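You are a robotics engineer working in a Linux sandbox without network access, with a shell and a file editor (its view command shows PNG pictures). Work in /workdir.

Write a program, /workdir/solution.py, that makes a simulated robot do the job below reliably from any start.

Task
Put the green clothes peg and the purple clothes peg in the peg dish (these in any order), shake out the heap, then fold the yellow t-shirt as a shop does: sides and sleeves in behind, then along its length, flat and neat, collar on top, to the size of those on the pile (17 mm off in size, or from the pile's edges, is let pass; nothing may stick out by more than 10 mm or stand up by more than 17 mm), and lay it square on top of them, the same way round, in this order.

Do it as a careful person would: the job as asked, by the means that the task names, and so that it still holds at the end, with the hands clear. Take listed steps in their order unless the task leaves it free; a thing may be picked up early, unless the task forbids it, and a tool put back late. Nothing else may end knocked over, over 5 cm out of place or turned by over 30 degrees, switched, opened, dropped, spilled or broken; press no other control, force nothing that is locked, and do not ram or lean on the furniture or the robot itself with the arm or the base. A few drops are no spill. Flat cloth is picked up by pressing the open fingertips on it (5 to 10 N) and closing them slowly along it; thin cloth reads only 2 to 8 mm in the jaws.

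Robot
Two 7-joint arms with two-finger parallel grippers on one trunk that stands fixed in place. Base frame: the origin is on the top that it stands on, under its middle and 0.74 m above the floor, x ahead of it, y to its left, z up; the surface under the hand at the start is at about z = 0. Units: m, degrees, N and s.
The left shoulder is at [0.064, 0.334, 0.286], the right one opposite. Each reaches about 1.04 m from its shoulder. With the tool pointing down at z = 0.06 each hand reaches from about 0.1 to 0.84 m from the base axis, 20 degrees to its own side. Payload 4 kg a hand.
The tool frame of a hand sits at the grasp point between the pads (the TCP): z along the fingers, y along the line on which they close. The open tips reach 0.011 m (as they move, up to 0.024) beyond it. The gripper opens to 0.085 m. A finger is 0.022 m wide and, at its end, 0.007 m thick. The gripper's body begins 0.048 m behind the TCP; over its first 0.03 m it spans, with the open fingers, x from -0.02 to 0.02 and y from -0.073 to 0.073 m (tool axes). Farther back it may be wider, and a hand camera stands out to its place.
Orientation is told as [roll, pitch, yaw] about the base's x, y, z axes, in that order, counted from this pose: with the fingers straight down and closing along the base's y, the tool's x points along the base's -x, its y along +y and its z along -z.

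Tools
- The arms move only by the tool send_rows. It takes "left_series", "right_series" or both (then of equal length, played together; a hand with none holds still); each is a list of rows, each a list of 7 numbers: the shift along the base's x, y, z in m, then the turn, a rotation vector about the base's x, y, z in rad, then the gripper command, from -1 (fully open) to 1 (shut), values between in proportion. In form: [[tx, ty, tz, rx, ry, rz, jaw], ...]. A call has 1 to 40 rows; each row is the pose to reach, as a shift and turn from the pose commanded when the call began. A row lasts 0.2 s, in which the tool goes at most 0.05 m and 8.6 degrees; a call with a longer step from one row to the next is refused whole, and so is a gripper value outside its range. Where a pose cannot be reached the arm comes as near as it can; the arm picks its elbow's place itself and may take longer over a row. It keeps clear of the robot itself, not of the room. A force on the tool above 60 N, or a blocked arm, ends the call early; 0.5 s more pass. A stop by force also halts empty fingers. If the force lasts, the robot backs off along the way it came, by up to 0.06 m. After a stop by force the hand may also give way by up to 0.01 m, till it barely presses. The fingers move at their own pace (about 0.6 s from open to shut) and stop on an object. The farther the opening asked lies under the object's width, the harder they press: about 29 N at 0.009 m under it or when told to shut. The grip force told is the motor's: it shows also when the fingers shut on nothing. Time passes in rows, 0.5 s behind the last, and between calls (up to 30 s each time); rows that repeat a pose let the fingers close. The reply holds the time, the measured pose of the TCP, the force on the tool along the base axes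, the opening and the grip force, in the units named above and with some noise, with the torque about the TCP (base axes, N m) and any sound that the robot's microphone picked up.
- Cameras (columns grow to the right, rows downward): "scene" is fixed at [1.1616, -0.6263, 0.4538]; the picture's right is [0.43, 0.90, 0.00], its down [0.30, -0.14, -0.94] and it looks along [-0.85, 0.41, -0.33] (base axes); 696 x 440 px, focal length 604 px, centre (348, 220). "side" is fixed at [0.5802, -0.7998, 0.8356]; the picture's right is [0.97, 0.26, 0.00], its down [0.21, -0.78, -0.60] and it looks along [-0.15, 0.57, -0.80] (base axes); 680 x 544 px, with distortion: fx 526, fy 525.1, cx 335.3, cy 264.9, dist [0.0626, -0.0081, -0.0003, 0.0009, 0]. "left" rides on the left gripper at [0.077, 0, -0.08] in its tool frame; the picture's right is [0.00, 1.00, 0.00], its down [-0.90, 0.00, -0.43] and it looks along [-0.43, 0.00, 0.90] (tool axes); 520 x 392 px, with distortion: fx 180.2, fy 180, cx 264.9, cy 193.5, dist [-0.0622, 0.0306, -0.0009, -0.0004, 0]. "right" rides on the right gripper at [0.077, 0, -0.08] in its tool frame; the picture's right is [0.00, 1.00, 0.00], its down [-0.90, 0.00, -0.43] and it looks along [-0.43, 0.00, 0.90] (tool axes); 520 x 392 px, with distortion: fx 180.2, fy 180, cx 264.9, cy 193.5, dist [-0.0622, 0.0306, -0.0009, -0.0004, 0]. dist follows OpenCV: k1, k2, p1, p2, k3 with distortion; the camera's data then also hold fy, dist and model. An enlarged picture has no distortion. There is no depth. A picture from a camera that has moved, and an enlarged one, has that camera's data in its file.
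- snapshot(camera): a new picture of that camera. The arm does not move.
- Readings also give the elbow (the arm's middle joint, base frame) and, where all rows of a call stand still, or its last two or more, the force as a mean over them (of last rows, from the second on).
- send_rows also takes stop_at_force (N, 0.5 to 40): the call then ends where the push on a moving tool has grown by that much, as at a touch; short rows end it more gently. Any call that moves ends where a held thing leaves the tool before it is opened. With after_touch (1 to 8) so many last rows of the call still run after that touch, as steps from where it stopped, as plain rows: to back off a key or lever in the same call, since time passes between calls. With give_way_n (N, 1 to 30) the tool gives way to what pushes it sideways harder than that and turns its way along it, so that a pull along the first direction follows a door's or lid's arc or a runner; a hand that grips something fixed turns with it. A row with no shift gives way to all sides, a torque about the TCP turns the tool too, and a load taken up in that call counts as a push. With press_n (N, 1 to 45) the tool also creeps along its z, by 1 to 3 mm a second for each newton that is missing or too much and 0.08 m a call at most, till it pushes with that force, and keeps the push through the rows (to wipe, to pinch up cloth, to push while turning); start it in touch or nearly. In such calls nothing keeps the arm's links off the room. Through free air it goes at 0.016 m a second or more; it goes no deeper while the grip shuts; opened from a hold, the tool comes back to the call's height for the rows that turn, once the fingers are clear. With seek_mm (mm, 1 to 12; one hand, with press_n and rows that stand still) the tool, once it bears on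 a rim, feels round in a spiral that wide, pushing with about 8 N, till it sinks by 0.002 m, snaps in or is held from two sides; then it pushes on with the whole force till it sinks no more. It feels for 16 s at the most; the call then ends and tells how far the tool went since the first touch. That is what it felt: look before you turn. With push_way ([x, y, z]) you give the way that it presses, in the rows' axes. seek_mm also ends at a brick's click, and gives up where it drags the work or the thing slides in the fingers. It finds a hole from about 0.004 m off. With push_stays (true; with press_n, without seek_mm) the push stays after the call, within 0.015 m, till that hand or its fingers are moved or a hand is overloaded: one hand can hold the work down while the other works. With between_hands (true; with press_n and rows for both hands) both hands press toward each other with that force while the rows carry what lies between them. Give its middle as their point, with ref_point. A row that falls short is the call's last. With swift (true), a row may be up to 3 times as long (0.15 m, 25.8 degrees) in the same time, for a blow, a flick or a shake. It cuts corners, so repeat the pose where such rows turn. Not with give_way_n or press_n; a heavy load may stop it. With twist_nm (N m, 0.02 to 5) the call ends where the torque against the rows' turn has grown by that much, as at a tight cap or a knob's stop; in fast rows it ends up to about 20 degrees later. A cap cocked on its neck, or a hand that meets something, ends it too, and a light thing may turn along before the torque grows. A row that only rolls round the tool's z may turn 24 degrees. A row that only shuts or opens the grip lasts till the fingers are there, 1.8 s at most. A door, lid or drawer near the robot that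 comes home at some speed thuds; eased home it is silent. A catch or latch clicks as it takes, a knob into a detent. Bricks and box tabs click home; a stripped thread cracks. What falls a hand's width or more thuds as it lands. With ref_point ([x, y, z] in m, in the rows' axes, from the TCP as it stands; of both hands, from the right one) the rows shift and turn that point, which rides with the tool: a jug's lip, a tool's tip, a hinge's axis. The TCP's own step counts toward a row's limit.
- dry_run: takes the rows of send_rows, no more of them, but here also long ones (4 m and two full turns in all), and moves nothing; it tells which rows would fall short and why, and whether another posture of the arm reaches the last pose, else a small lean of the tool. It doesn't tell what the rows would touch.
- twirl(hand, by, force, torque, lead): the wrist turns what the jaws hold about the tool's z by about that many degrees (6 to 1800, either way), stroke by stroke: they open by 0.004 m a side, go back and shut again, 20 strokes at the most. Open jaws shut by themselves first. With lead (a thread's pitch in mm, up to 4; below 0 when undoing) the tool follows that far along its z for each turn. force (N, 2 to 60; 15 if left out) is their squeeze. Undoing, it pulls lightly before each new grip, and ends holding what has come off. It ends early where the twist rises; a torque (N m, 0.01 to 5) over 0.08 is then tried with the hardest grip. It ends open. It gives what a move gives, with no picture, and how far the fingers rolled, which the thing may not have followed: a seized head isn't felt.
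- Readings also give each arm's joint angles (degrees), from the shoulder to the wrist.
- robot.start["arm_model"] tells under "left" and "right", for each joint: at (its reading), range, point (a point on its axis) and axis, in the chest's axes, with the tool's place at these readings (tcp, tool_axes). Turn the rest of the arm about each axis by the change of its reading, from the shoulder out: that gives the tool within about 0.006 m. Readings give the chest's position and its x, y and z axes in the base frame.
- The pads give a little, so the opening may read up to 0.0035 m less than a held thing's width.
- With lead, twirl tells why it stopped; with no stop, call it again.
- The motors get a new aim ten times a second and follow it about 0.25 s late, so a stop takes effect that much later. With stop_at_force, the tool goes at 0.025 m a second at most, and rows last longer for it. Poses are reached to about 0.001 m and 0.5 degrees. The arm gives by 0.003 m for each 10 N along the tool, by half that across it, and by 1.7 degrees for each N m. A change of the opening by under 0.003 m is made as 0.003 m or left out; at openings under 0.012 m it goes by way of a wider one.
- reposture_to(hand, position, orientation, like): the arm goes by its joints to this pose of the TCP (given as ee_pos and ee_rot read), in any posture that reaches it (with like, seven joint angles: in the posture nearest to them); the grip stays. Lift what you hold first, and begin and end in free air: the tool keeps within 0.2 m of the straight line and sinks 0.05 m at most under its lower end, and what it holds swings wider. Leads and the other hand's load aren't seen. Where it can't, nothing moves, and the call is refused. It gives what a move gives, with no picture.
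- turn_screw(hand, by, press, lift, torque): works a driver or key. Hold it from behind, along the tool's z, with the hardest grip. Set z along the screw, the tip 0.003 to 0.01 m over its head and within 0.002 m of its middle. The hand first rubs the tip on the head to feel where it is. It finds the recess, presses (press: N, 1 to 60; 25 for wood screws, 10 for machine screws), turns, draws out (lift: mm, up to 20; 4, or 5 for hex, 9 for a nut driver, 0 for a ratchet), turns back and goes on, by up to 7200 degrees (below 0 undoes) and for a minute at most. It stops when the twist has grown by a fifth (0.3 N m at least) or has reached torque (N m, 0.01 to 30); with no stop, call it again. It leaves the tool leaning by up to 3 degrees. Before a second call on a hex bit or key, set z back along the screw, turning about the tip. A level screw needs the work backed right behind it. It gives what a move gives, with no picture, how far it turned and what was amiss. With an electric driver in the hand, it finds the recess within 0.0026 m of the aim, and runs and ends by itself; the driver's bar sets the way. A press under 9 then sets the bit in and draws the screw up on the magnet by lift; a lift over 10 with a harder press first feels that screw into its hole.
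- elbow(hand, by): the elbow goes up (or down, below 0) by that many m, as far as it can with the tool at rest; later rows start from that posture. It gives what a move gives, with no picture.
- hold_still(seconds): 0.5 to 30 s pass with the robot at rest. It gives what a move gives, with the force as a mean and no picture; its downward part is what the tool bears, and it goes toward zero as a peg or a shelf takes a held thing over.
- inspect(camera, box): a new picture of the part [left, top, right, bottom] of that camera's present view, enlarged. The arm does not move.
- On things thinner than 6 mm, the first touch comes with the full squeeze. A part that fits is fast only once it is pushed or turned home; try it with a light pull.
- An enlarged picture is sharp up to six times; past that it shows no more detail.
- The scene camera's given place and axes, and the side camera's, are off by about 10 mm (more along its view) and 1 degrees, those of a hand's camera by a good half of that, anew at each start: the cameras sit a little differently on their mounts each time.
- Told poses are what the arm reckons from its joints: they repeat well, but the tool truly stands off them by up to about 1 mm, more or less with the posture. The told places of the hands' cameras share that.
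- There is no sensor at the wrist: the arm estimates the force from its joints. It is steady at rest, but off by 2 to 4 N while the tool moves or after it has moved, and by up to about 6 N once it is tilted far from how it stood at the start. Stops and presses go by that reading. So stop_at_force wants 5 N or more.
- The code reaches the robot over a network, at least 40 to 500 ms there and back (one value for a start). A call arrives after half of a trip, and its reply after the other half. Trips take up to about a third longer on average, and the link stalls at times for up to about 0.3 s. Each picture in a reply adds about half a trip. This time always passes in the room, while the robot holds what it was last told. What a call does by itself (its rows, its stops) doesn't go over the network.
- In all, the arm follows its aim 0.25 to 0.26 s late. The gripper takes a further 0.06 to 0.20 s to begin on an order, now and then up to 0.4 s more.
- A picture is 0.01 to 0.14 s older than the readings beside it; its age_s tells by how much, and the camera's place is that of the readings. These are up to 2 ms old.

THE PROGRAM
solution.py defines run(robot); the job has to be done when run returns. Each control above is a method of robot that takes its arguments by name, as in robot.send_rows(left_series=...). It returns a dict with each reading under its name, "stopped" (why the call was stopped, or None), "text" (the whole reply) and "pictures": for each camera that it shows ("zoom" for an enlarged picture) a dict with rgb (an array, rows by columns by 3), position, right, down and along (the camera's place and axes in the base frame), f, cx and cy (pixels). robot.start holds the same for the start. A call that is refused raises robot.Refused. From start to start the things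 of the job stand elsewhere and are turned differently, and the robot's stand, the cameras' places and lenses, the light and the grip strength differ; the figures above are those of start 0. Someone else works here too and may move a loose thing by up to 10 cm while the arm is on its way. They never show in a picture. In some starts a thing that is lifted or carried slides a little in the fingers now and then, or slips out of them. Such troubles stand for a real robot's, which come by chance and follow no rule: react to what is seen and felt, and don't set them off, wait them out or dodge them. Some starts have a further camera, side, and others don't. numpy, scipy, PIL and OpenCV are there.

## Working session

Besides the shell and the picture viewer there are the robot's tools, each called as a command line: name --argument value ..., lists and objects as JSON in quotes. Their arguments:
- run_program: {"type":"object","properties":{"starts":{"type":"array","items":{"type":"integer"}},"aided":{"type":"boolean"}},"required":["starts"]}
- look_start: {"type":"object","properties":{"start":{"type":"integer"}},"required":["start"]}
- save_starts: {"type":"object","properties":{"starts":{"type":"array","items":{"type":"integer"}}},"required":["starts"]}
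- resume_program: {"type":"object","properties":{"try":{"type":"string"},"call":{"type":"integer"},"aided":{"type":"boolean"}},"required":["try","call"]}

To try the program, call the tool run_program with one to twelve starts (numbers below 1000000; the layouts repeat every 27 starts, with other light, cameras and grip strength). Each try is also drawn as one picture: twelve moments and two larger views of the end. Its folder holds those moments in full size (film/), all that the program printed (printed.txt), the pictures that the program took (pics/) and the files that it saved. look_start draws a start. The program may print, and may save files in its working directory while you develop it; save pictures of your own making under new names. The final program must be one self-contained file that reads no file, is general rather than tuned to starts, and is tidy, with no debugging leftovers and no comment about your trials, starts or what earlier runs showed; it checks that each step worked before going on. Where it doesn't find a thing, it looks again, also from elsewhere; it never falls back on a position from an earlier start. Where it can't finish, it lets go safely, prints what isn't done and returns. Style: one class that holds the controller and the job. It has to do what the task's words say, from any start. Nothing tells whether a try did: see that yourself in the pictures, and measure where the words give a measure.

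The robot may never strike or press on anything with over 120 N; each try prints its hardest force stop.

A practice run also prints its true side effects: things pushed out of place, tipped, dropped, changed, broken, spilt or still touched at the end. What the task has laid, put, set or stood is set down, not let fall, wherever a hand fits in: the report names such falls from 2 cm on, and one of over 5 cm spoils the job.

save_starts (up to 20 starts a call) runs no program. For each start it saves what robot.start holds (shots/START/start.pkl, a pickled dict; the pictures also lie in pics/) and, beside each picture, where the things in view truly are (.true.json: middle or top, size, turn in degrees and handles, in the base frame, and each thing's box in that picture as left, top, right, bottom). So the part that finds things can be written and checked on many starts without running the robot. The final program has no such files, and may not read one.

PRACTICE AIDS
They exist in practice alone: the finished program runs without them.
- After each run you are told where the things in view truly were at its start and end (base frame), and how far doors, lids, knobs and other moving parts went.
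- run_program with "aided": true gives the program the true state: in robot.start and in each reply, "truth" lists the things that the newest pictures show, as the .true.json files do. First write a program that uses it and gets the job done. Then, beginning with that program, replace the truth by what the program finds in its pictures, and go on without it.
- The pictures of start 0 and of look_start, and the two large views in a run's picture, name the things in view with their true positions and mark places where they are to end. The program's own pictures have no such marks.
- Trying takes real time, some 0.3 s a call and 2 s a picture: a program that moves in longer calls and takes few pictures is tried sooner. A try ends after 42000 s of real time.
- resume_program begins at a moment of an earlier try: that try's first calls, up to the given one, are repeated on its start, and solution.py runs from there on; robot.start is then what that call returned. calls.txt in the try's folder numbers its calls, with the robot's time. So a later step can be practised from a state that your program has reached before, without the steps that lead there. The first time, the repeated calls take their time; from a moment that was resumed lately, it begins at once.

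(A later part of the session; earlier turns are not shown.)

```bash
cd /workdir; cat src/c_vision.py src/d_things.py
```

```text
# ---------------------------------------------------------------- pictures


def camera_of(picture, fix):
    """Place and axes of a camera, put right by a shift and a turn in its own axes."""
    axes = np.array([picture['right'], picture['down'], picture['along']], float)
    return picture['position'] + fix[:3] @ axes, Rotation.from_rotvec(fix[3:]).as_matrix() @ axes


def raster(centre, half, cell):
    """The base's x and y at each cell of a square map."""
    steps = np.arange(-half, half, cell)
    return np.stack(np.meshgrid(centre[0] + steps, centre[1] + steps), -1)


def top_view(picture, fix, cells, z):
    """What a picture shows at the cells of a map at height z, and where it shows anything."""
    place, axes = camera_of(picture, fix)
    rays = (np.dstack([cells, np.full(cells.shape[:2], z)]) - place) @ axes.T
    x, y = (rays[..., k] / np.maximum(rays[..., 2], 1e-3) for k in (0, 1))
    fingers = (y > 0.11 + 0.8 * picture['gap']) & (np.abs(x) < 0.28 + 7 * picture['gap'])
    seen = (np.abs(x) < 1.5) & (y > -1.2) & (y < 0.33) & ~fingers
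    x, y = x * seen, y * seen
    if picture.get('dist') is not None:
        k1, k2, p1, p2, k3 = picture['dist']
        r = x * x + y * y
        x, y = x * k + 2 * p1 * x * y + p2 * (r + 2 * x * x), y * k + p1 * (r + 2 * y * y) + 2 * p2 * x * y
    u, v = picture['cx'] - 0.5 + picture['f'] * x, picture['cy'] - 0.5 + picture.get('fy', picture['f']) * y
    rows, columns = picture['rgb'].shape[:2]
    seen &= (u > 1) & (v > 1) & (u < columns - 2) & (v < rows - 2)
    colour = cv2.remap(np.float32(picture['rgb']), np.float32(u), np.float32(v), cv2.INTER_LINEAR)
    return colour * seen[..., None], seen


def blur(image, sigma):
    return cv2.GaussianBlur(np.float32(image), (0, 0), sigma)


def disc(radius):
    return cv2.getStructuringElement(cv2.MORPH_ELLIPSE, (2 * radius + 1,) * 2)


def opened(mask, radius):
    return cv2.morphologyEx(np.uint8(mask), cv2.MORPH_OPEN, disc(radius)) > 0


def closed(mask, radius):
    return cv2.morphologyEx(np.uint8(mask), cv2.MORPH_CLOSE, disc(radius)) > 0


def largest(mask):
    labels, count = ndimage.label(mask)
    return labels == 1 + np.bincount(labels.ravel())[1:].argmax() if count else mask


def grain(colour, seen):
    """The fine texture of a top view, of equal contrast everywhere."""
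    grey = np.log(colour.mean(2) + 8)
    fine = blur(grey, 0.8) - blur(grey, 3)
    return np.float32(fine / np.sqrt(blur(fine ** 2, 8) + 1e-4) * (cv2.erode(np.uint8(seen), disc(5)) > 0))


def grain_matches(a, b, half=12, reach=14):
    """Cells (column, row) of two grain maps that show the same spot."""
    found, edge = [], half + reach
    for row, column in itertools.product(range(edge, len(a) - edge, 2 * half), repeat=2):
        patch = a[row - half:row + half, column - half:column + half]
        if not patch.all() or not b[row, column]:
            continue
        score = cv2.matchTemplate(b[row - edge:row + edge, column - edge:column + edge], patch, cv2.TM_CCORR_NORMED)
        j, i = np.unravel_index(score.argmax(), score.shape)
        if score[j, i] > 0.55 and min(i, j) > 0 and max(i, j) < 2 * reach and np.sort(score, None)[-25] < 0.5 * score[j, i]:
            peak = [(v[0] - v[2]) / (2 * (v[0] - 2 * v[1] + v[2])) for v in (score[j, i - 1:i + 2], score[j - 1:j + 2, i])]
            found.append([column, row, column + i - reach + peak[0], row + j - reach + peak[1]])
    return np.reshape(found, (-1, 2, 2))


def calibrate(shots, cell=0.002):
    """The fixes of the hands' cameras under which all their pictures of the counter agree."""
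    cells, fixes = raster((0.35, 0), 0.6, cell), np.zeros((2, 6))
    for _ in range(2):
        grains = [grain(*top_view(picture, fixes[HANDS.index(hand)], cells, 0)) for hand, picture in shots]
        sights = []
        for pair in itertools.combinations(range(len(shots)), 2):
            spots = cells[0, 0] + (grain_matches(grains[pair[0]], grains[pair[1]]) - 0.5) * cell
            for side, (hand, picture) in enumerate(shots[k] for k in pair):
                place, axes = camera_of(picture, fixes[HANDS.index(hand)])
                sights.append((HANDS.index(hand), picture, (np.c_[spots[:, side], np.zeros(len(spots))] - place) @ axes.T))

        def misfit(values):
            hits = []
            for k, picture, rays in sights:
                place, axes = camera_of(picture, values.reshape(2, 6)[k])
                rays = rays @ axes
                hits.append(place[:2] - rays[:, :2] * place[2] / rays[:, 2:])
            return np.r_[(np.vstack(hits[::2]) - np.vstack(hits[1::2])).ravel(), values * 0.05]

        fit = least_squares(misfit, fixes.ravel(), loss='cauchy', f_scale=0.001)
        fixes = fit.x.reshape(2, 6)
    errors = np.abs(fit.fun[:-12])
    return dict(zip(HANDS, fixes)), int((errors < 0.002).sum() // 2), np.median(errors) if len(errors) else 1.0


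def find_counter(views, cells):
    """Frame and size of the rectangle in which the top views agree, and the cells where it is bare."""
    grains = [grain(colour, seen) for colour, seen in views]
    agree = np.max([blur(a * b, 6) for a, b in itertools.combinations(grains, 2)], 0)
    bare = largest(opened(agree > 0.45, 10))
    frame, size = tight_box(cells[bare])
    return frame, size - 0.02, bare


def tinted(colour, name):
    """Where a top view, balanced so that the counter is grey, has this colour."""
    r, g, b = np.moveaxis(blur(colour, 0.7) + 0.02, 2, 0)
    yellow = (b < g * np.clip(0.22 + 0.37 * g, 0.55, 0.8)) & (g > r * (0.45 + 0.5 * b / g)) & (g < 1.12 * r) & (g > 0.22)
    return {'yellow': yellow,
            'blue': (r < 0.62 * b) & (g > 1.25 * r) & (b > 1.1 * g) & (b > 0.2),
            'green': (r < 0.7 * g) & (b < 0.8 * g) & (g > 0.25),
            'purple': (g < 0.68 * b) & (r > 1.2 * g) & (r < 0.95 * b) & (b > 0.25),
            'red': (g < 0.5 * r) & (b < 0.55 * r) & (r > 0.3),
            'brown': (b < 0.66 * r) & (g < 0.88 * r) & (b < g) & ~yellow}[name]


def straighten(frame, points, band):
    """Frame and size of a four-sided patch: its y axis midway between the long sides, its origin in the middle."""
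    for _ in range(3):
        x, y = inner(frame, points).T
        levels = np.linspace(*(y.min() + np.ptp(y) * np.array(band)), 12)
        sides = np.array([np.percentile(x[np.abs(y - level) < 0.005], (0.5, 99.5)) for level in levels])
        slope, middle = np.polyfit(levels, sides.mean(1), 1)
        frame = moved(frame, middle, (y.min() + y.max()) / 2, -np.degrees(np.arctan(slope)))
    return frame, np.array([np.median(np.diff(sides)), np.ptp(y)])


def find_pile(points):
    """Frame (y toward the collar, whose tips stand out from that end) and size of the pile's top."""
    frame, size = straighten(tight_box(points)[0], points, (0.15, 0.8))
    y = inner(frame, points)[:, 1]
    if (y > size[1] / 2 - 0.012).sum() > (y < 0.012 - size[1] / 2).sum():
        frame = moved(frame, turn=180)
    frame = straighten(frame, points, (0.12, 0.82))[0]
    return frame, np.ptp(inner(frame, points), axis=0)


def find_dish(colour, seen, cells, guess=None):
    """Frame of the rim that is whiter than its surroundings, and how clearly: about a quarter for each side."""
    white = blur(np.log(colour.min(2) + 0.05), 0.7)
    weight = np.float32(seen & ~ndimage.binary_dilation(tinted(colour, 'green') | tinted(colour, 'purple'), iterations=2))
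    spread = np.linspace(-0.36, 0.36, 24)[:, None]
    sides = [(normal * DISH / 2 + spread * normal[::-1] * DISH, normal) for normal in np.array([[1, 0], [-1, 0], [0, 1], [0, -1]])]
    bands = np.array([[edge + normal * out for out in (-0.002, 0.003, -0.01)] for edge, normal in sides])

    def clearness(frames):
        axes = np.stack([toward(frames[:, 2] - 90).T, toward(frames[:, 2]).T], 1)
        spots = np.float32((frames[:, None, :2] + bands.reshape(-1, 2) @ axes - cells[0, 0]) * 1000)
        value, known = (cv2.remap(image, spots, None, cv2.INTER_LINEAR).reshape(-1, *bands.shape[:3]) for image in (white, weight))
        known = known[:, :, 0] * known[:, :, 1]
        outside, inside = (((value[:, :, 0] - value[:, :, k]) * known).sum(-1) / (known.sum(-1) + 1) for k in (1, 2))
        rough = (np.abs(np.diff(value[:, :, 0])) * known[..., 1:] * known[..., :-1]).mean(-1)
        return (np.minimum(outside - rough, 0.2) * 5 + 0.03 * outside + 0.2 * np.minimum(inside, 0.1)).mean(1)

    if guess is None:
        pale = cv2.erode(np.where(weight > 0, white, 9).astype('f4'), disc(12)) > np.percentile(white[seen], 90) - 1.3
        places = np.vstack([cells[0, 0], cells[::3, ::3][(pale & seen)[::3, ::3]]])
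        tries = np.vstack([np.c_[places, np.full(len(places), angle)] for angle in range(0, 180, 5)])
        scores = np.concatenate([clearness(part) for part in np.array_split(tries, len(tries) // 5000 + 1)])
        guess = tries[np.argsort(-scores)[:20], None]
    tries = guess + np.array([*itertools.product(*[np.arange(-3, 4) / 1000] * 2, range(-3, 4))])
    scores = clearness(tries.reshape(-1, 3))
    return tries.reshape(-1, 3)[scores.argmax()], scores.max()


def find_peg(colour, cells, name, allowed):
    """Frame (y along it) and points of the peg of this colour, or None."""
    labels, count = ndimage.label(closed(opened(tinted(colour, name) & allowed, 1), 3))
    for label in 1 + np.argsort(-np.bincount(labels.ravel())[1:]):
        points = cells[labels == label]
        frame, size = tight_box(points)
        if 0.05 < size[1] < 0.095 and 0.007 < size[0] < 0.035:
            frame[2] = heading(np.linalg.eigh(np.cov(points.T))[1][:, 1])
            return moved(frame, np.mean(np.percentile(inner(frame, points)[:, 0], (5, 95)))), points
    return None


# ---------------------------------------------------------------- the things

BOARD_TOP, PILE_TOP, DISH_FLOOR, DISH_RIM = 0.012, 0.054, 0.004, 0.030
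BOARD, PILE, DISH = (0.24, 0.36), (0.189, 0.229), (0.08, 0.11)
PEGS = ('green', 'purple')
FEET = np.array([[0, 0], [0.06, 0.33], [0.06, -0.33]])      # where the robot stands on the counter


def mirrored(half):
    return np.vstack([half, np.array(half)[::-1] * [-1, 1]])


def along(polygon, step):
    """Points about `step` apart along a line of points."""
    run = np.r_[0, np.cumsum(np.linalg.norm(np.diff(polygon, axis=0), axis=1))]
    return np.transpose([np.interp(np.arange(0, run[-1], step), run, values) for values in np.transpose(polygon)])


# The shirt lying flat, from the middle of its hem, and as it lies when it has been drawn out by its cuffs.
SHIRT = mirrored([(0, 0), (0.155, 0), (0.16, 0.255), (0.20, 0.255), (0.245, 0.325), (0.135, 0.40), (0.05, 0.44), (0, 0.43)])
DRAPED = mirrored([(0, -0.01), (0.23, -0.01), (0.23, 0.06), (0.17, 0.09), (0.17, 0.32), (0, 0.32)])
HEM, LENGTH = 0.31, 0.44
INSET = 0.024       # how much cloth a pinch gathers from an edge


# ---------------------------------------------------------------- the shirt's outline


def outline_of(mask, cells):
    """Points 2 mm apart round a patch, anticlockwise."""
    contour = max(cv2.findContours(np.uint8(mask), cv2.RETR_EXTERNAL, cv2.CHAIN_APPROX_NONE)[0], key=len)[:, 0]
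    points = along(ndimage.gaussian_filter1d(cells[contour[:, 1], contour[:, 0]], 1.5, axis=0, mode='wrap'), 0.002)
    return points if cv2.contourArea(np.float32(points), True) > 0 else points[::-1]


def depth_in(polygon, points):
    """How far points lie inside a polygon; below 0 outside."""
    polygon = np.float32(polygon * 1000)
    return np.array([cv2.pointPolygonTest(polygon, (x * 1000, y * 1000), True) for x, y in points]) / 1000


def corners_of(outline, reach=16):
    """Indices of an outline's convex corners, and its inner angle everywhere."""
    angle = (heading((np.roll(outline, reach, 0) - outline).T) - heading((np.roll(outline, -reach, 0) - outline).T)) % 360
    return np.flatnonzero((angle == ndimage.minimum_filter1d(angle, 2 * reach + 1, mode='wrap')) & (angle < 140)), angle


def seam_strength(edge, colour, cells):
    """How clearly a dark line of stitches runs a finger's width inside a stretch of outline."""
    inward = toward(heading((edge[10:] - edge[:-10]).T) + 90).T
    spots = edge[5:-5, None] + inward[:, None] * np.arange(0.003, 0.028, 0.001)[:, None]
    shade = cv2.remap(np.float32(np.log(colour[..., :2].mean(2) + 0.05)), np.float32((spots - cells[0, 0]) * 1000), None, cv2.INTER_LINEAR)
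    shade = ndimage.uniform_filter1d(shade, 15, axis=0)
    return np.median((np.minimum(shade[:, :-8], shade[:, 8:]) - shade[:, 4:-4]).max(1))


def find_hem(outline, colour, cells):
    """The stretch of outline between two corners that is as long, straight and stitched as the hem, or None."""
    corners, angle = corners_of(outline)
    best = 1.1, None
    for i, j in itertools.permutations(corners, 2):
        edge = np.roll(outline, -i, 0)[:(j - i) % len(outline) + 1]
        length, span = 0.002 * len(edge), np.linalg.norm(edge[-1] - edge[0])
        if span > 0.18 and length < HEM + 0.07:
            cost = (abs(length - HEM) / 0.05 + (length - span) / 0.05 + (abs(angle[i] - 90) + abs(angle[j] - 90)) / 80
                    + 2 - min(seam_strength(edge, colour, cells) / 0.03, 2))
            DEBUG.append((round(cost, 2), round(length, 3), round(span, 3), int(angle[i]), int(angle[j]), round(float(seam_strength(edge, colour, cells)), 3)))  # DEV
            best = min(best, (cost, edge), key=lambda found: found[0])
    return best[1] if cv2.contourArea(np.float32(outline)) > 0.085 else None


def fit_edges(outline, start, points):
    """The frame near `start` in which points lie best on an outline."""
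    def placed(values):
        return moved(start, *(values - 1) * [0.1, 0.1, 30])
    return placed(least_squares(lambda values: depth_in(outline, outer(placed(values), points)), np.ones(3),
                                loss='cauchy', f_scale=0.004, diff_step=0.004).x)


def fit_shirt(outline):
    """The frame in which the flat shirt fits an outline best."""
    edge = along(SHIRT, 0.015)
    middle = outline.mean(0)
    tries = [moved(np.array([*middle, angle]), *-edge.mean(0)) for angle in range(0, 360, 10)]
    frame = min(tries, key=lambda frame: np.abs(depth_in(outline, outer(frame, edge))).mean())
    return fit_edges(outline, frame, edge[np.abs(edge[:, 0]) < 0.165])


def stretch_between(outline, a, b):
    """The outline from its corner nearest a to its corner nearest b."""
    corners = corners_of(outline)[0]
    i, j = (corners[np.linalg.norm(outline[corners] - point, axis=1).argmin()] for point in (a, b))
    return np.roll(outline, -i, 0)[:(j - i) % len(outline) + 1]


def edge_grip(outline, point, inward, inset=INSET):
    """The frame `inset` inside the outline's edge, on the line through a point; its y axis points into the cloth."""
    frame = np.array([*point[:2], inward])
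    x, y = inner(frame, outline).T
    near = (np.abs(x) < 0.004) & (np.abs(y) < 0.05)
    return moved(frame, 0, (y[near].min() if near.any() else 0) + inset)


def hem_grips(outline, hem):
    """Grips on the hem's left and right corner, as seen looking into the cloth."""
    return [edge_grip(outline, hem[k], heading(b - a) + 90) for k, a, b in ((7, hem[4], hem[30]), (-8, hem[-31], hem[-5]))]


def tip_grips(outline, rank):
    """Grips on two corners of the outline that lie far apart, the one farther from the robot first."""
    corners = outline[corners_of(outline, 8)[0]]
    pairs = sorted(itertools.combinations(corners if len(corners) > 1 else outline[::20], 2), key=lambda ab: -np.linalg.norm(ab[0] - ab[1]))
    a, b = sorted(pairs[rank % len(pairs)], key=lambda point: -np.linalg.norm(point))
    grips = []
    for tip, other in (a, b), (b, a):
        close = outline[np.linalg.norm(outline - tip, axis=1) < 0.03]
        grips.append(edge_grip(outline, close.mean(0), heading(other - tip), INSET + 0.004))
    return grips


# ---------------------------------------------------------------- ways of the fingertips with cloth


def pair_track(grips, middle, turn, span, z):
    """Poses for two hands that took these grips, with the line between them turned, moved and `span` long."""
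    line = toward(heading(grips[1][:2] - grips[0][:2]) + turn)
    return [pose(middle + line * side * span / 2, z, grip[2] + turn) for side, grip in zip((-1, 1), grips)]


def lay_tracks(grips, site, span, drop, height):
    """Lifts cloth by two grips and draws it out down the y axis of a site, the first grip on the left."""
    middle, gap = (grips[0][:2] + grips[1][:2]) / 2, np.linalg.norm(grips[1][:2] - grips[0][:2])
    turn = wrap(site[2] - 90 - heading(grips[1][:2] - grips[0][:2]))
    top = outer(site, (0, drop + 0.04))
    steps = [(middle + (top - middle) * k, turn * k, gap, z) for k, z in ((0, 0), (0.1, 0.5 * height), (0.5, height), (1, height))]
    steps += [(outer(site, (0, y)), turn, span, z)
              for y, z in ((drop + 0.04, height), (drop + 0.04, drop + 0.03), (0.6 * drop, 0.57 * drop), (0.04, 0.025), (0, 0.005), (-0.035, 0.005))]
    return list(zip(*[pair_track(grips, *step) for step in steps]))


def fold_track(grip, reach, z, rise=0.75):
    """Carries a grip over in an arc to where it lands, `reach` along its y axis and at height z."""
    return [pose(outer(grip, (0, reach * k)), z * max(k, 0) + rise * reach / 2 * up, grip[2], 0, -toward(grip[2]) * lean)
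            for k, up, lean in ((-0.02 / reach, 0, 0), (0.17, 0.72, 0), (0.5, 1, 0), (0.85, 0.62, 10), (1, 0, 15))]


def side_grips(outline, shirt, side):
    """Grips on the hem corner and on the cuff of one side (-1 left, 1 right) of a shirt that lies flat."""
    x, y = inner(shirt, outline).T
    corner, cuff = (side * x - y).argmax(), (side * x - np.maximum(0.24 - y, 0) + 0.1 * y).argmax()
    return [edge_grip(outline, outer(shirt, (x[k], y[k] + shift)), shirt[2] + side * 90, inset)
            for k, shift, inset in ((corner, 0.014, 0.02), (cuff, -0.012, INSET))]


def side_tracks(shirt, grips, line):
    """Folds a side in on a line (x in the shirt's frame)."""
    return [fold_track(grip, 2 * abs(inner(shirt, grip[:2])[0] - line), 0.009) for grip in grips]


def end_grips(outline, frame, apart, inset):
    """Grips, so far apart, on the end away from the collar of a shirt whose sides are folded in."""
    y = inner(frame, outline)[:, 1].min()
    return [edge_grip(outline, outer(frame, (x, y)), frame[2], inset) for x in (-apart / 2, apart / 2)]


def length_tracks(strip, grips, line):
    """Folds an end over on a line (y in the strip's frame)."""
    return [fold_track(grip, 2 * abs(inner(strip, grip[:2])[1] - line), 0.016, 0.62) for grip in grips]


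def hang_tracks(grips, packet, goal, turn, flat):
    """Lifts the folded shirt by its fold till it hangs, turns it, and lays it down the other way up, collar first.

    The middle between the grips ends at `goal`.
    """
    start = moved(packet, 0, np.mean([inner(packet, grip[:2])[1] for grip in grips]))
    end = np.array([*goal, packet[2] + turn])
    lifted, over = moved(start, 0, 0.13), moved(end, 0, -0.19)
    steps = [(moved(start, 0, -0.01), 0, 0), (moved(start, 0, 0.045), 0.1, 0), (lifted, 0.21, 0)]
    steps += [(lifted + (over - lifted) * k, 0.285, 0) for k in np.linspace(0.2, 1, 2 + int(abs(turn) / 25))]
    steps += [(moved(end, 0, -y), PILE_TOP + z, lean * flat) for y, z, lean in
              ((0.17, 0.19, 0), (0.127, 0.166, 0.2), (0.07, 0.128, 0.5), (0.026, 0.071, 0.8), (0.005, 0.029, 1), (0, 0.008, 1))]
    return [[pose(outer(frame, inner(start, grip[:2])), z, frame[2], 0, -toward(frame[2]) * lean) for frame, z, lean in steps]
            for grip in grips]


def packet_outline(frame):
    return along(outer(frame, CORNERS[[0, 1, 2, 3, 0]] * PILE), 0.002)


def packet_of(outline, collar):
    """Frame and size of the folded shirt, whose collar is about toward this heading."""
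    frame = tight_box(outline)[0]
    frame[2] += 90 * np.round((collar - frame[2]) / 90)
    return straighten(frame, outline, (0.15, 0.8))
```

```bash
cd /workdir; cat src/e_job.py
```

```text
# ---------------------------------------------------------------- the controller and the job

TRANSIT = 0.14      # fingertip height at which a hand passes over everything


class ShirtFolder:
    """Drives the two arms and does the job."""

    def __init__(self, robot):
        self.robot, self.reading, self.still = robot, robot.start, False
        self.at = {}                                # the pose last commanded, by hand
        self.fix, self.grey = {}, {}                # by hand: its camera's correction and the counter's colour in it
        self.counter = self.counter_size = self.board = self.pile = self.pile_size = self.dish = None
        self.places = {}                            # where the shirt, the pile and the pegs were last seen
        self.sites = []                             # frames in which the shirt could be folded, with their costs
        self.dev_start()  # DEV

    # ------------------------------------------------------------ moving

    def sync(self, hand, gap):
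        """Takes the measured pose for the commanded one."""
        turn = Rotation.from_euler('xyz', self.reading[hand + '_ee_rot'], degrees=True)
        fingers = turn.apply([0, 0, -1])
        lean = unit(fingers[:2]) * np.degrees(np.arccos(min(-fingers[2], 1)))
        p = np.array([*(self.reading[hand + '_ee_pos'] + fingers * tip_reach(gap)), *lean, 0, gap])
        p[5] = (turn_of(p).inv() * turn).as_rotvec(degrees=True)[2]
        p[5] += wrap(roll_of(hand, p)) - roll_of(hand, p)
        self.at[hand] = p

    def home(self):
        """Brings each arm to rest with its elbow up and its wrist untwisted."""
        todo = list(HANDS)
        for hand in HANDS * 2:
            if hand in todo:
                p, side = REST[hand], 1 if hand == 'left' else -1
                joints = [-side * heading(p[:2] - SHOULDER[hand][:2]), 15, 0, 90, 0, 75, -side * roll_of(hand, p)]
                try:
                    self.reading = self.robot.reposture_to(hand=hand, position=tcp_of(p).tolist(), like=np.array(joints).tolist(),
                                                           orientation=[0, 0, float(wrap(p[5]))])
                except self.robot.Refused:
                    continue
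                self.sync(hand, self.reading[hand + '_finger_gap'])
                todo.remove(hand)
        if todo:
            raise RuntimeError('an arm cannot be brought to rest')

    def rows(self, poses):
        return {hand + '_series': [[*(tcp_of(p[hand]) - tcp_of(self.at[hand])).tolist(),
                                    *(turn_of(p[hand]) * turn_of(self.at[hand]).inv()).as_rotvec().tolist(),
                                    float(np.clip(1 - 2 * p[hand][6] / OPEN, -1, 1))] for p in poses] for hand in poses[0]}

    def move(self, path, step=0.044, rows=16, persist=0, **how):
        """Follows a path, at most `step` a row and `rows` a call. False if it was cut short.

        With `persist` it takes the path up again so many times, unless the hands have met something.
        """
        hands = [hand for hand in HANDS if any(hand in poses for poses in path)]
        full = [{hand: self.at[hand] for hand in hands}]
        for poses in path:
            full.append({**full[-1], **poses})
        pace, self.still = 3 if how.get('swift') else 1, False
        dense = between(full, step * pace, 8 * pace)[1:]
        for part in np.array_split(np.arange(len(dense)), -(-len(dense) // rows)):
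            try:
                self.reading = self.robot.send_rows(**self.rows([dense[k] for k in part]), **how)
                short = bool(self.reading['stopped']) or 'out of reach' in self.reading['text']
            except self.robot.Refused as refusal:
                self.say('REFUSED', refusal)  # DEV
                self.reading, short = self.robot.hold_still(seconds=0.5), True
            self.at.update({hand: dense[part[-1]][hand].copy() for hand in hands})
            short |= any(np.linalg.norm(tcp_of(self.at[hand]) - self.reading[hand + '_ee_pos']) > 0.015 for hand in hands)
            self.say_move(hands, short, len(part))  # DEV
            if short:
                for hand in hands:
                    self.sync(hand, self.at[hand][6])
                reached = min(part, key=lambda k: sum(np.linalg.norm(dense[k][hand][:3] - self.at[hand][:3]) for hand in hands))
                if persist and reached + 1 < len(dense) and not re.search('force|block', self.reading['stopped'] or ''):
                    self.move(dense[reached + 1:], step, rows, persist - 1, **how)
                return False
        return True

    def shifted(self, hands, shift=(0, 0, 0), **new):
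        return {hand: changed(self.at[hand], shift, **new) for hand in hands}

    def parked(self, path):
        """A pose for the hand that has no part in a path, well clear of it."""
        busy, = path[0]
        idle, dense = HANDS[busy == 'left'], between([{busy: self.at[busy]}] + path, 0.08, 30)
        spots = np.array([changed(self.at[idle], z=max(self.at[idle][2], 0.25)), REST[idle], ASIDE[idle]])
        swept = arm_model(busy, np.array([poses[busy] for poses in dense]))[1].reshape(-1, 4) + [0, 0, 0, 0.06]
        lack, balls = arm_model(idle, spots)
        return {idle: spots[(lack + overlap(balls, swept) + [0, 0.001, 0.002]).argmin()]}

    def go(self, goal):
        """Takes both hands through free air to their goals."""
        for _ in range(2):
            now, end = (ease({h: changed(p, z=max(p[2], TRANSIT)) for h, p in poses.items()})[1] for poses in (self.at, goal))
            clear = {hand: changed(p, xy=ASIDE[hand][:2], z=0.25, lean=(0, 0)) for hand, p in now.items()}
            ways = [[], [REST], [clear], [clear, REST]]
            for hand in HANDS:
                ways += [[{**now, hand: end[hand]}], [{**now, hand: clear[hand]}, {**end, hand: ASIDE[hand]}]]
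            way = min(ways, key=lambda via: strain([now, *via, end]) + 0.002 * len(via))
            if self.move([now, *way, end, goal], rows=40):
                return True
            self.move([{hand: changed(p, z=max(p[2], TRANSIT)) for hand, p in self.at.items()}])
            self.home()
        return False

    def approach(self, path, above, gap):
        """Brings the hands over the start of a path."""
        goal = ease({hand: changed(p, -above * tool_axes(p)[:, 2], gap=gap) for hand, p in path[0].items()})[1]
        return self.go(goal if len(goal) > 1 else {**goal, **self.parked(path)})

    # ------------------------------------------------------------ looking

    def picture(self, hand, cells=None, z=0.0):
        """A picture from a hand at rest; with the cells of a map, enlarged on what it can see of them."""
        if not self.still:
            self.reading, self.still = self.robot.hold_still(seconds=0.5), True
        picture = self.robot.snapshot(camera=hand)['pictures'][hand]
        if cells is not None:
            place, axes = camera_of(picture, self.fix[hand])
            spots = cells[::20, ::20].reshape(-1, 2)
            rays = (np.c_[spots, np.full(len(spots), z)] - place) @ axes.T
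            pixels = picture['f'] * rays[:, :2] / np.maximum(rays[:, 2:], 0.02) + [picture['cx'], picture['cy']]
            low, high = (np.clip(edge, [70, 0], [450, 256]) for edge in (pixels.min(0), pixels.max(0)))
            if (high - low).min() > 20:
                picture = self.robot.inspect(camera=hand, box=[int(v) for v in (*low, *high)])['pictures']['zoom']
        return {**picture, 'hand': hand, 'gap': self.reading[hand + '_finger_gap']}

    def view(self, picture, cells, z):
        colour, seen = top_view(picture, self.fix[picture['hand']], cells, z)
        return colour / self.grey[picture['hand']], seen

    def look(self, centre, half, z=0.0):
        """A picture from above of everything within `half` of a place."""
        point, found = np.array([*centre[:2], z]), []
        for hand in HANDS:
            poses, cost, balls = viewpoints(hand, point, np.clip(half / 0.56, 0.24, 0.56))
            cost += np.abs(poses[:, 5] - self.at[hand][5]) / 3000 + np.linalg.norm(poses[:, :2] - self.at[hand][:2], axis=1) / 20
            found.append((cost.min(), {hand: poses[cost.argmin()]}))
        goal = min(found, key=lambda option: option[0])[1]
        (hand, p), = goal.items()
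        self.go({**goal, **self.parked([goal, {hand: changed(p, z=p[2] / 2)}])})
        return self.picture(hand, raster(centre, half, 0.002), z)

    def on_counter(self, points, margin=0.0):
        return box_distance(self.counter, self.counter_size, points) < -margin

    def survey(self):
        """Looks over the whole counter: calibrates the cameras and notes roughly where the things are."""
        self.say('survey')  # DEV
        shots, cells = [], raster((0.35, 0), 0.85, 0.002)
        stops = [((0.36, 0.28), 0.40, 180, (0, 12)), ((0.42, 0.24), 0.44, 270, (0, 0)), ((0.54, 0.24), 0.44, 270, (26, 0)),
                 ((0.38, 0.20), 0.40, 360, (0, 0)), ((0.34, 0.22), 0.22, 230, (0, 0)), ((0.42, 0.32), 0.42, 300, (10, 16))]
        for count, (xy, z, closing, lean) in enumerate(stops * 2, 1):
            flip = np.array([1, -1])
            self.go(ease({'left': pose(xy, z, closing, OPEN, lean),
                          'right': pose(xy * flip, z, 540 - closing, OPEN, lean * flip)})[1])
            shots = shots[-10:] + [(hand, self.picture(hand)) for hand in HANDS]
            if count % len(stops) == 0:
                self.fix, matches, error = calibrate(shots)
                self.say('calibrated', matches, error, self.fix)  # DEV
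                if matches > 150 and error < 0.001:
                    break
        else:
            raise RuntimeError('the cameras cannot be calibrated')
        views = [top_view(picture, self.fix[hand], cells, 0) for hand, picture in shots]
        self.counter, self.counter_size, bare = find_counter(views, cells)
        for hand in HANDS:
            self.grey[hand] = np.median(np.vstack([colour[seen & bare] for (colour, seen), shot in zip(views, shots)
                                                   if shot[0] == hand]), 0)
        self.places = {}
        for name, z in ('yellow', 0.02), ('blue', PILE_TOP), ('green', 0.025), ('purple', 0.025):
            votes = sum(blur(tinted(self.view(picture, cells, z)[0], name), 2) for _, picture in shots)
            votes *= self.on_counter(cells, -0.02)
            if votes.max() > 0.8:
                self.places[name] = cells[largest(votes > 0.45 * votes.max())].mean(0)
        if 'yellow' in self.places:     # the counter goes on behind the shirt
            for half in 0.2, 0.3:
                picture = self.look(self.places['yellow'], half)
                views.append(top_view(picture, self.fix[picture['hand']], cells, 0))
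            self.counter, self.counter_size, _ = find_counter(views, cells)
        self.say('counter', self.counter, self.counter_size, self.places, self.grey)  # DEV

    def find(self, name, half, z, measure):
        """Looks at the thing of this colour until `measure` makes something of the picture, surveying anew if need be."""
        for attempt in range(4):
            if attempt == 2 or name not in self.places:
                self.survey()
            if name in self.places:
                found = measure(self.look(self.places[name], half + 0.1 * (attempt % 2), z))
                if found is not None:
                    return found
        raise RuntimeError(f'the {name} thing is not to be found')

    def measure_pile(self, picture):
        """Notes the frames of the pile and of its board."""
        cells = raster(self.places['blue'], 0.36, 0.001)
        colour, seen = self.view(picture, cells, PILE_TOP - 0.012)
        blue = largest(opened(tinted(colour, 'blue') & self.on_counter(cells, -0.03), 2))
        if blue.sum() < 5000:
            return None
        self.places['blue'] = cells[blue].mean(0)
        if blue.sum() < 30000 or (ndimage.binary_dilation(blue, iterations=3) & ~seen).any():
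            return None
        self.pile, self.pile_size = find_pile(cells[blue])
        colour = self.view(picture, cells, BOARD_TOP)[0]
        board = (tinted(colour, 'brown') | tinted(colour, 'red') | tinted(colour, 'blue')) & self.on_counter(cells, -0.01)
        board = cells[largest(opened(board & ~ndimage.binary_dilation(tinted(colour, 'yellow'), iterations=6), 3))]
        frame = tight_box(board)[0]
        frame[2] += 90 * np.round((self.pile[2] - frame[2]) / 90)
        self.board = moved(frame, 0, inner(frame, board)[:, 1].max() - BOARD[1] / 2)
        self.say('pile', self.pile, self.pile_size, 'board', self.board)  # DEV
        return self.pile

    # ------------------------------------------------------------ the pegs

    def floor_at(self, point):
        return BOARD_TOP if box_distance(self.board, BOARD, point[:2]) < 0.012 else 0.0

    def dish_in(self, picture, near, half, guess=None):
        cells = raster(near, half, 0.001)
        colour, seen = self.view(picture, cells, BOARD_TOP + DISH_RIM)
        seen &= self.on_counter(cells, -0.03)
        frame, score = find_dish(colour, seen, cells, guess) if seen.any() else (None, 0)
        self.say('dish', frame, score)  # DEV
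        return frame if score > (0.98 if guess is None else 0.66) else None

    def peg_in(self, picture, name):
        cells = raster(self.places[name], 0.25, 0.001)
        peg = find_peg(self.view(picture, cells, 0.025)[0], cells, name, self.on_counter(cells, -0.02))
        if peg:
            self.places[name] = peg[0][:2]
        return peg

    def find_the_dish(self):
        """Looks for the dish where it was, or else on the board's free end, then from straight above it."""
        half = 0.2 if self.dish is None else 0.14
        for _ in range(6):
            near = self.board[:2] * 2 - self.pile[:2] if self.dish is None else self.dish[:2]
            picture = self.look(near, half, BOARD_TOP + DISH_RIM)
            frame = self.dish_in(picture, near, half)
            if frame is None:
                half = min(half + 0.08, 0.34)
            else:
                self.dish = frame
                if np.linalg.norm(frame[:2] - near) < 0.02 and half < 0.15:
                    return picture
                half = 0.14
        raise RuntimeError('the peg dish is not to be found')

    def peg_grip(self, frame, points, others):
        """Where on a peg, and how wide open, the fingers pass best between it and its neighbours."""
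        best = -np.inf, None
        for lengthwise, across, gap in itertools.product((0, -0.007, 0.007, -0.014, 0.014), np.arange(-4, 5, 2) / 1000, (0.024, 0.03, 0.036)):
            grip = moved(frame, across, lengthwise)
            room = []
            for side in -1, 1:
                finger = moved(grip, side * (gap / 2 + 0.004))
                room += [box_distance(finger, (0.008, 0.022), np.vstack([points, *others])).min(),
                         box_distance(self.dish, DISH, outer(finger, CORNERS * (0.008, 0.022))).min()]
            score = min(*room, 0.008) - 0.1 * abs(lengthwise) - 0.2 * abs(across)
            if score > best[0]:
                best = score, (grip, gap)
        return best[1]

    def dish_slot(self, name, pegs):
        """The frame in the dish in which a peg is to lie: along it, on the side that the other peg leaves free."""
        inside = [inner(self.dish, pegs[other][0][:2]) for other in pegs if other != name]
        taken = [x for x, y in inside if abs(x) < DISH[0] / 2 and abs(y) < DISH[1] / 2]
        return moved(self.dish, -0.015 * np.copysign(1, taken[0]) if taken else 0.013)

    def put_peg(self, name, pegs):
        """One try at carrying a peg into the dish."""
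        self.say('put', name)  # DEV
        frame, points = pegs[name]
        others = [pegs[other][1] for other in pegs if other != name]
        low, high = self.floor_at(frame) + 0.003, BOARD_TOP + DISH_RIM + 0.012
        slot, options = self.dish_slot(name, pegs), []
        for turn in wrap(2 * (slot[2] - frame[2])) / 2 + np.array([0, -180, 180]):
            cost, path = carry([pose(frame, low, frame[2] + 90), pose(slot, high, frame[2] + 90 + turn)])
            options.append((cost + abs(turn) / 1500, path))
        path = min(options, key=lambda option: option[0])[1]
        (hand, first), = path[0].items()
        last = path[1][hand]
        self.approach([{hand: changed(first, -0.03 * tool_axes(first)[:, 0])}] + path, 0.075, 0.04)
        peg = self.peg_in(self.picture(hand), name)
        if not peg or np.linalg.norm(peg[0][:2] - frame[:2]) > 0.012 or abs(wrap(2 * (peg[0][2] - frame[2]))) > 30:
            return
        grip, gap = self.peg_grip(*peg, others)
        first = changed(first, xy=grip[:2], yaw=first[5] + wrap(2 * (grip[2] - first[5])) / 2, gap=gap)
        first[2] += np.abs(tool_axes(first)[2, :2]) @ [0.011, 0.012]
        back = -tool_axes(first)[:, 2]
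        if (self.move([{hand: changed(first, back * 0.05)}]) and self.move([{hand: first}], stop_at_force=10)
                and self.move([{hand: changed(first, gap=0)}] * 3) and self.holds_peg(hand)):
            self.move([{hand: changed(first, z=high, gap=0)}], 0.02)
            if not self.lower_peg(hand, last, (grip - peg[0])[:2] @ toward(first[5]), first[2] - self.floor_at(frame)):
                self.move([self.shifted([hand], z=high), {hand: changed(first, z=high, gap=0)}], 0.03)
                self.move([{hand: changed(first, gap=0)}], stop_at_force=8)
        self.move([self.shifted([hand], gap=min(self.reading[hand + '_finger_gap'] + 0.008, gap))] * 3)
        self.move([self.shifted([hand], -0.06 * tool_axes(self.at[hand])[:, 2])], 0.03)

    def holds_peg(self, hand):
        return 0.006 < self.reading[hand + '_finger_gap'] < 0.024

    def lower_peg(self, hand, over, off_centre, height):
        """Looks at the dish once more and sets the held peg down in it. False if the peg is still held above it."""
        self.move([{hand: changed(over, -0.04 * tool_axes(over)[:, 0] * [1, 1, 0] + [0, 0, 0.008])}], 0.03)
        if not self.holds_peg(hand):
            return True
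        if self.dish_in(self.picture(hand), self.dish[:2], 0.1, self.dish) is None:
            return False
        over = changed(over, xy=over[:2] + off_centre * toward(over[5]))
        floor = self.floor_at(self.dish) + DISH_FLOOR + height
        self.move([{hand: over}], 0.03)
        self.move([{hand: changed(over, z=floor + 0.0005)}], stop_at_force=8)
        return self.at[hand][2] < floor + 0.012

    def tidy_pegs(self):
        for _ in range(10):
            picture = self.find_the_dish()
            pegs = {name: self.peg_in(picture, name) if name in self.places else None for name in PEGS}
            for name in PEGS:
                pegs[name] = pegs[name] or self.find(name, 0.14, 0.025, lambda shot: self.peg_in(shot, name))
            loose = [name for name in PEGS if np.percentile(box_distance(self.dish, DISH, pegs[name][1]), 98) > -0.002]
            self.say('pegs', {n: p[0] for n, p in pegs.items()}, loose)  # DEV
            if not loose:
                return
            self.put_peg(max(loose, key=lambda name: np.linalg.norm(pegs[name][0][:2] - self.dish[:2])), pegs)
        raise RuntimeError('the pegs are not both in the dish')
```

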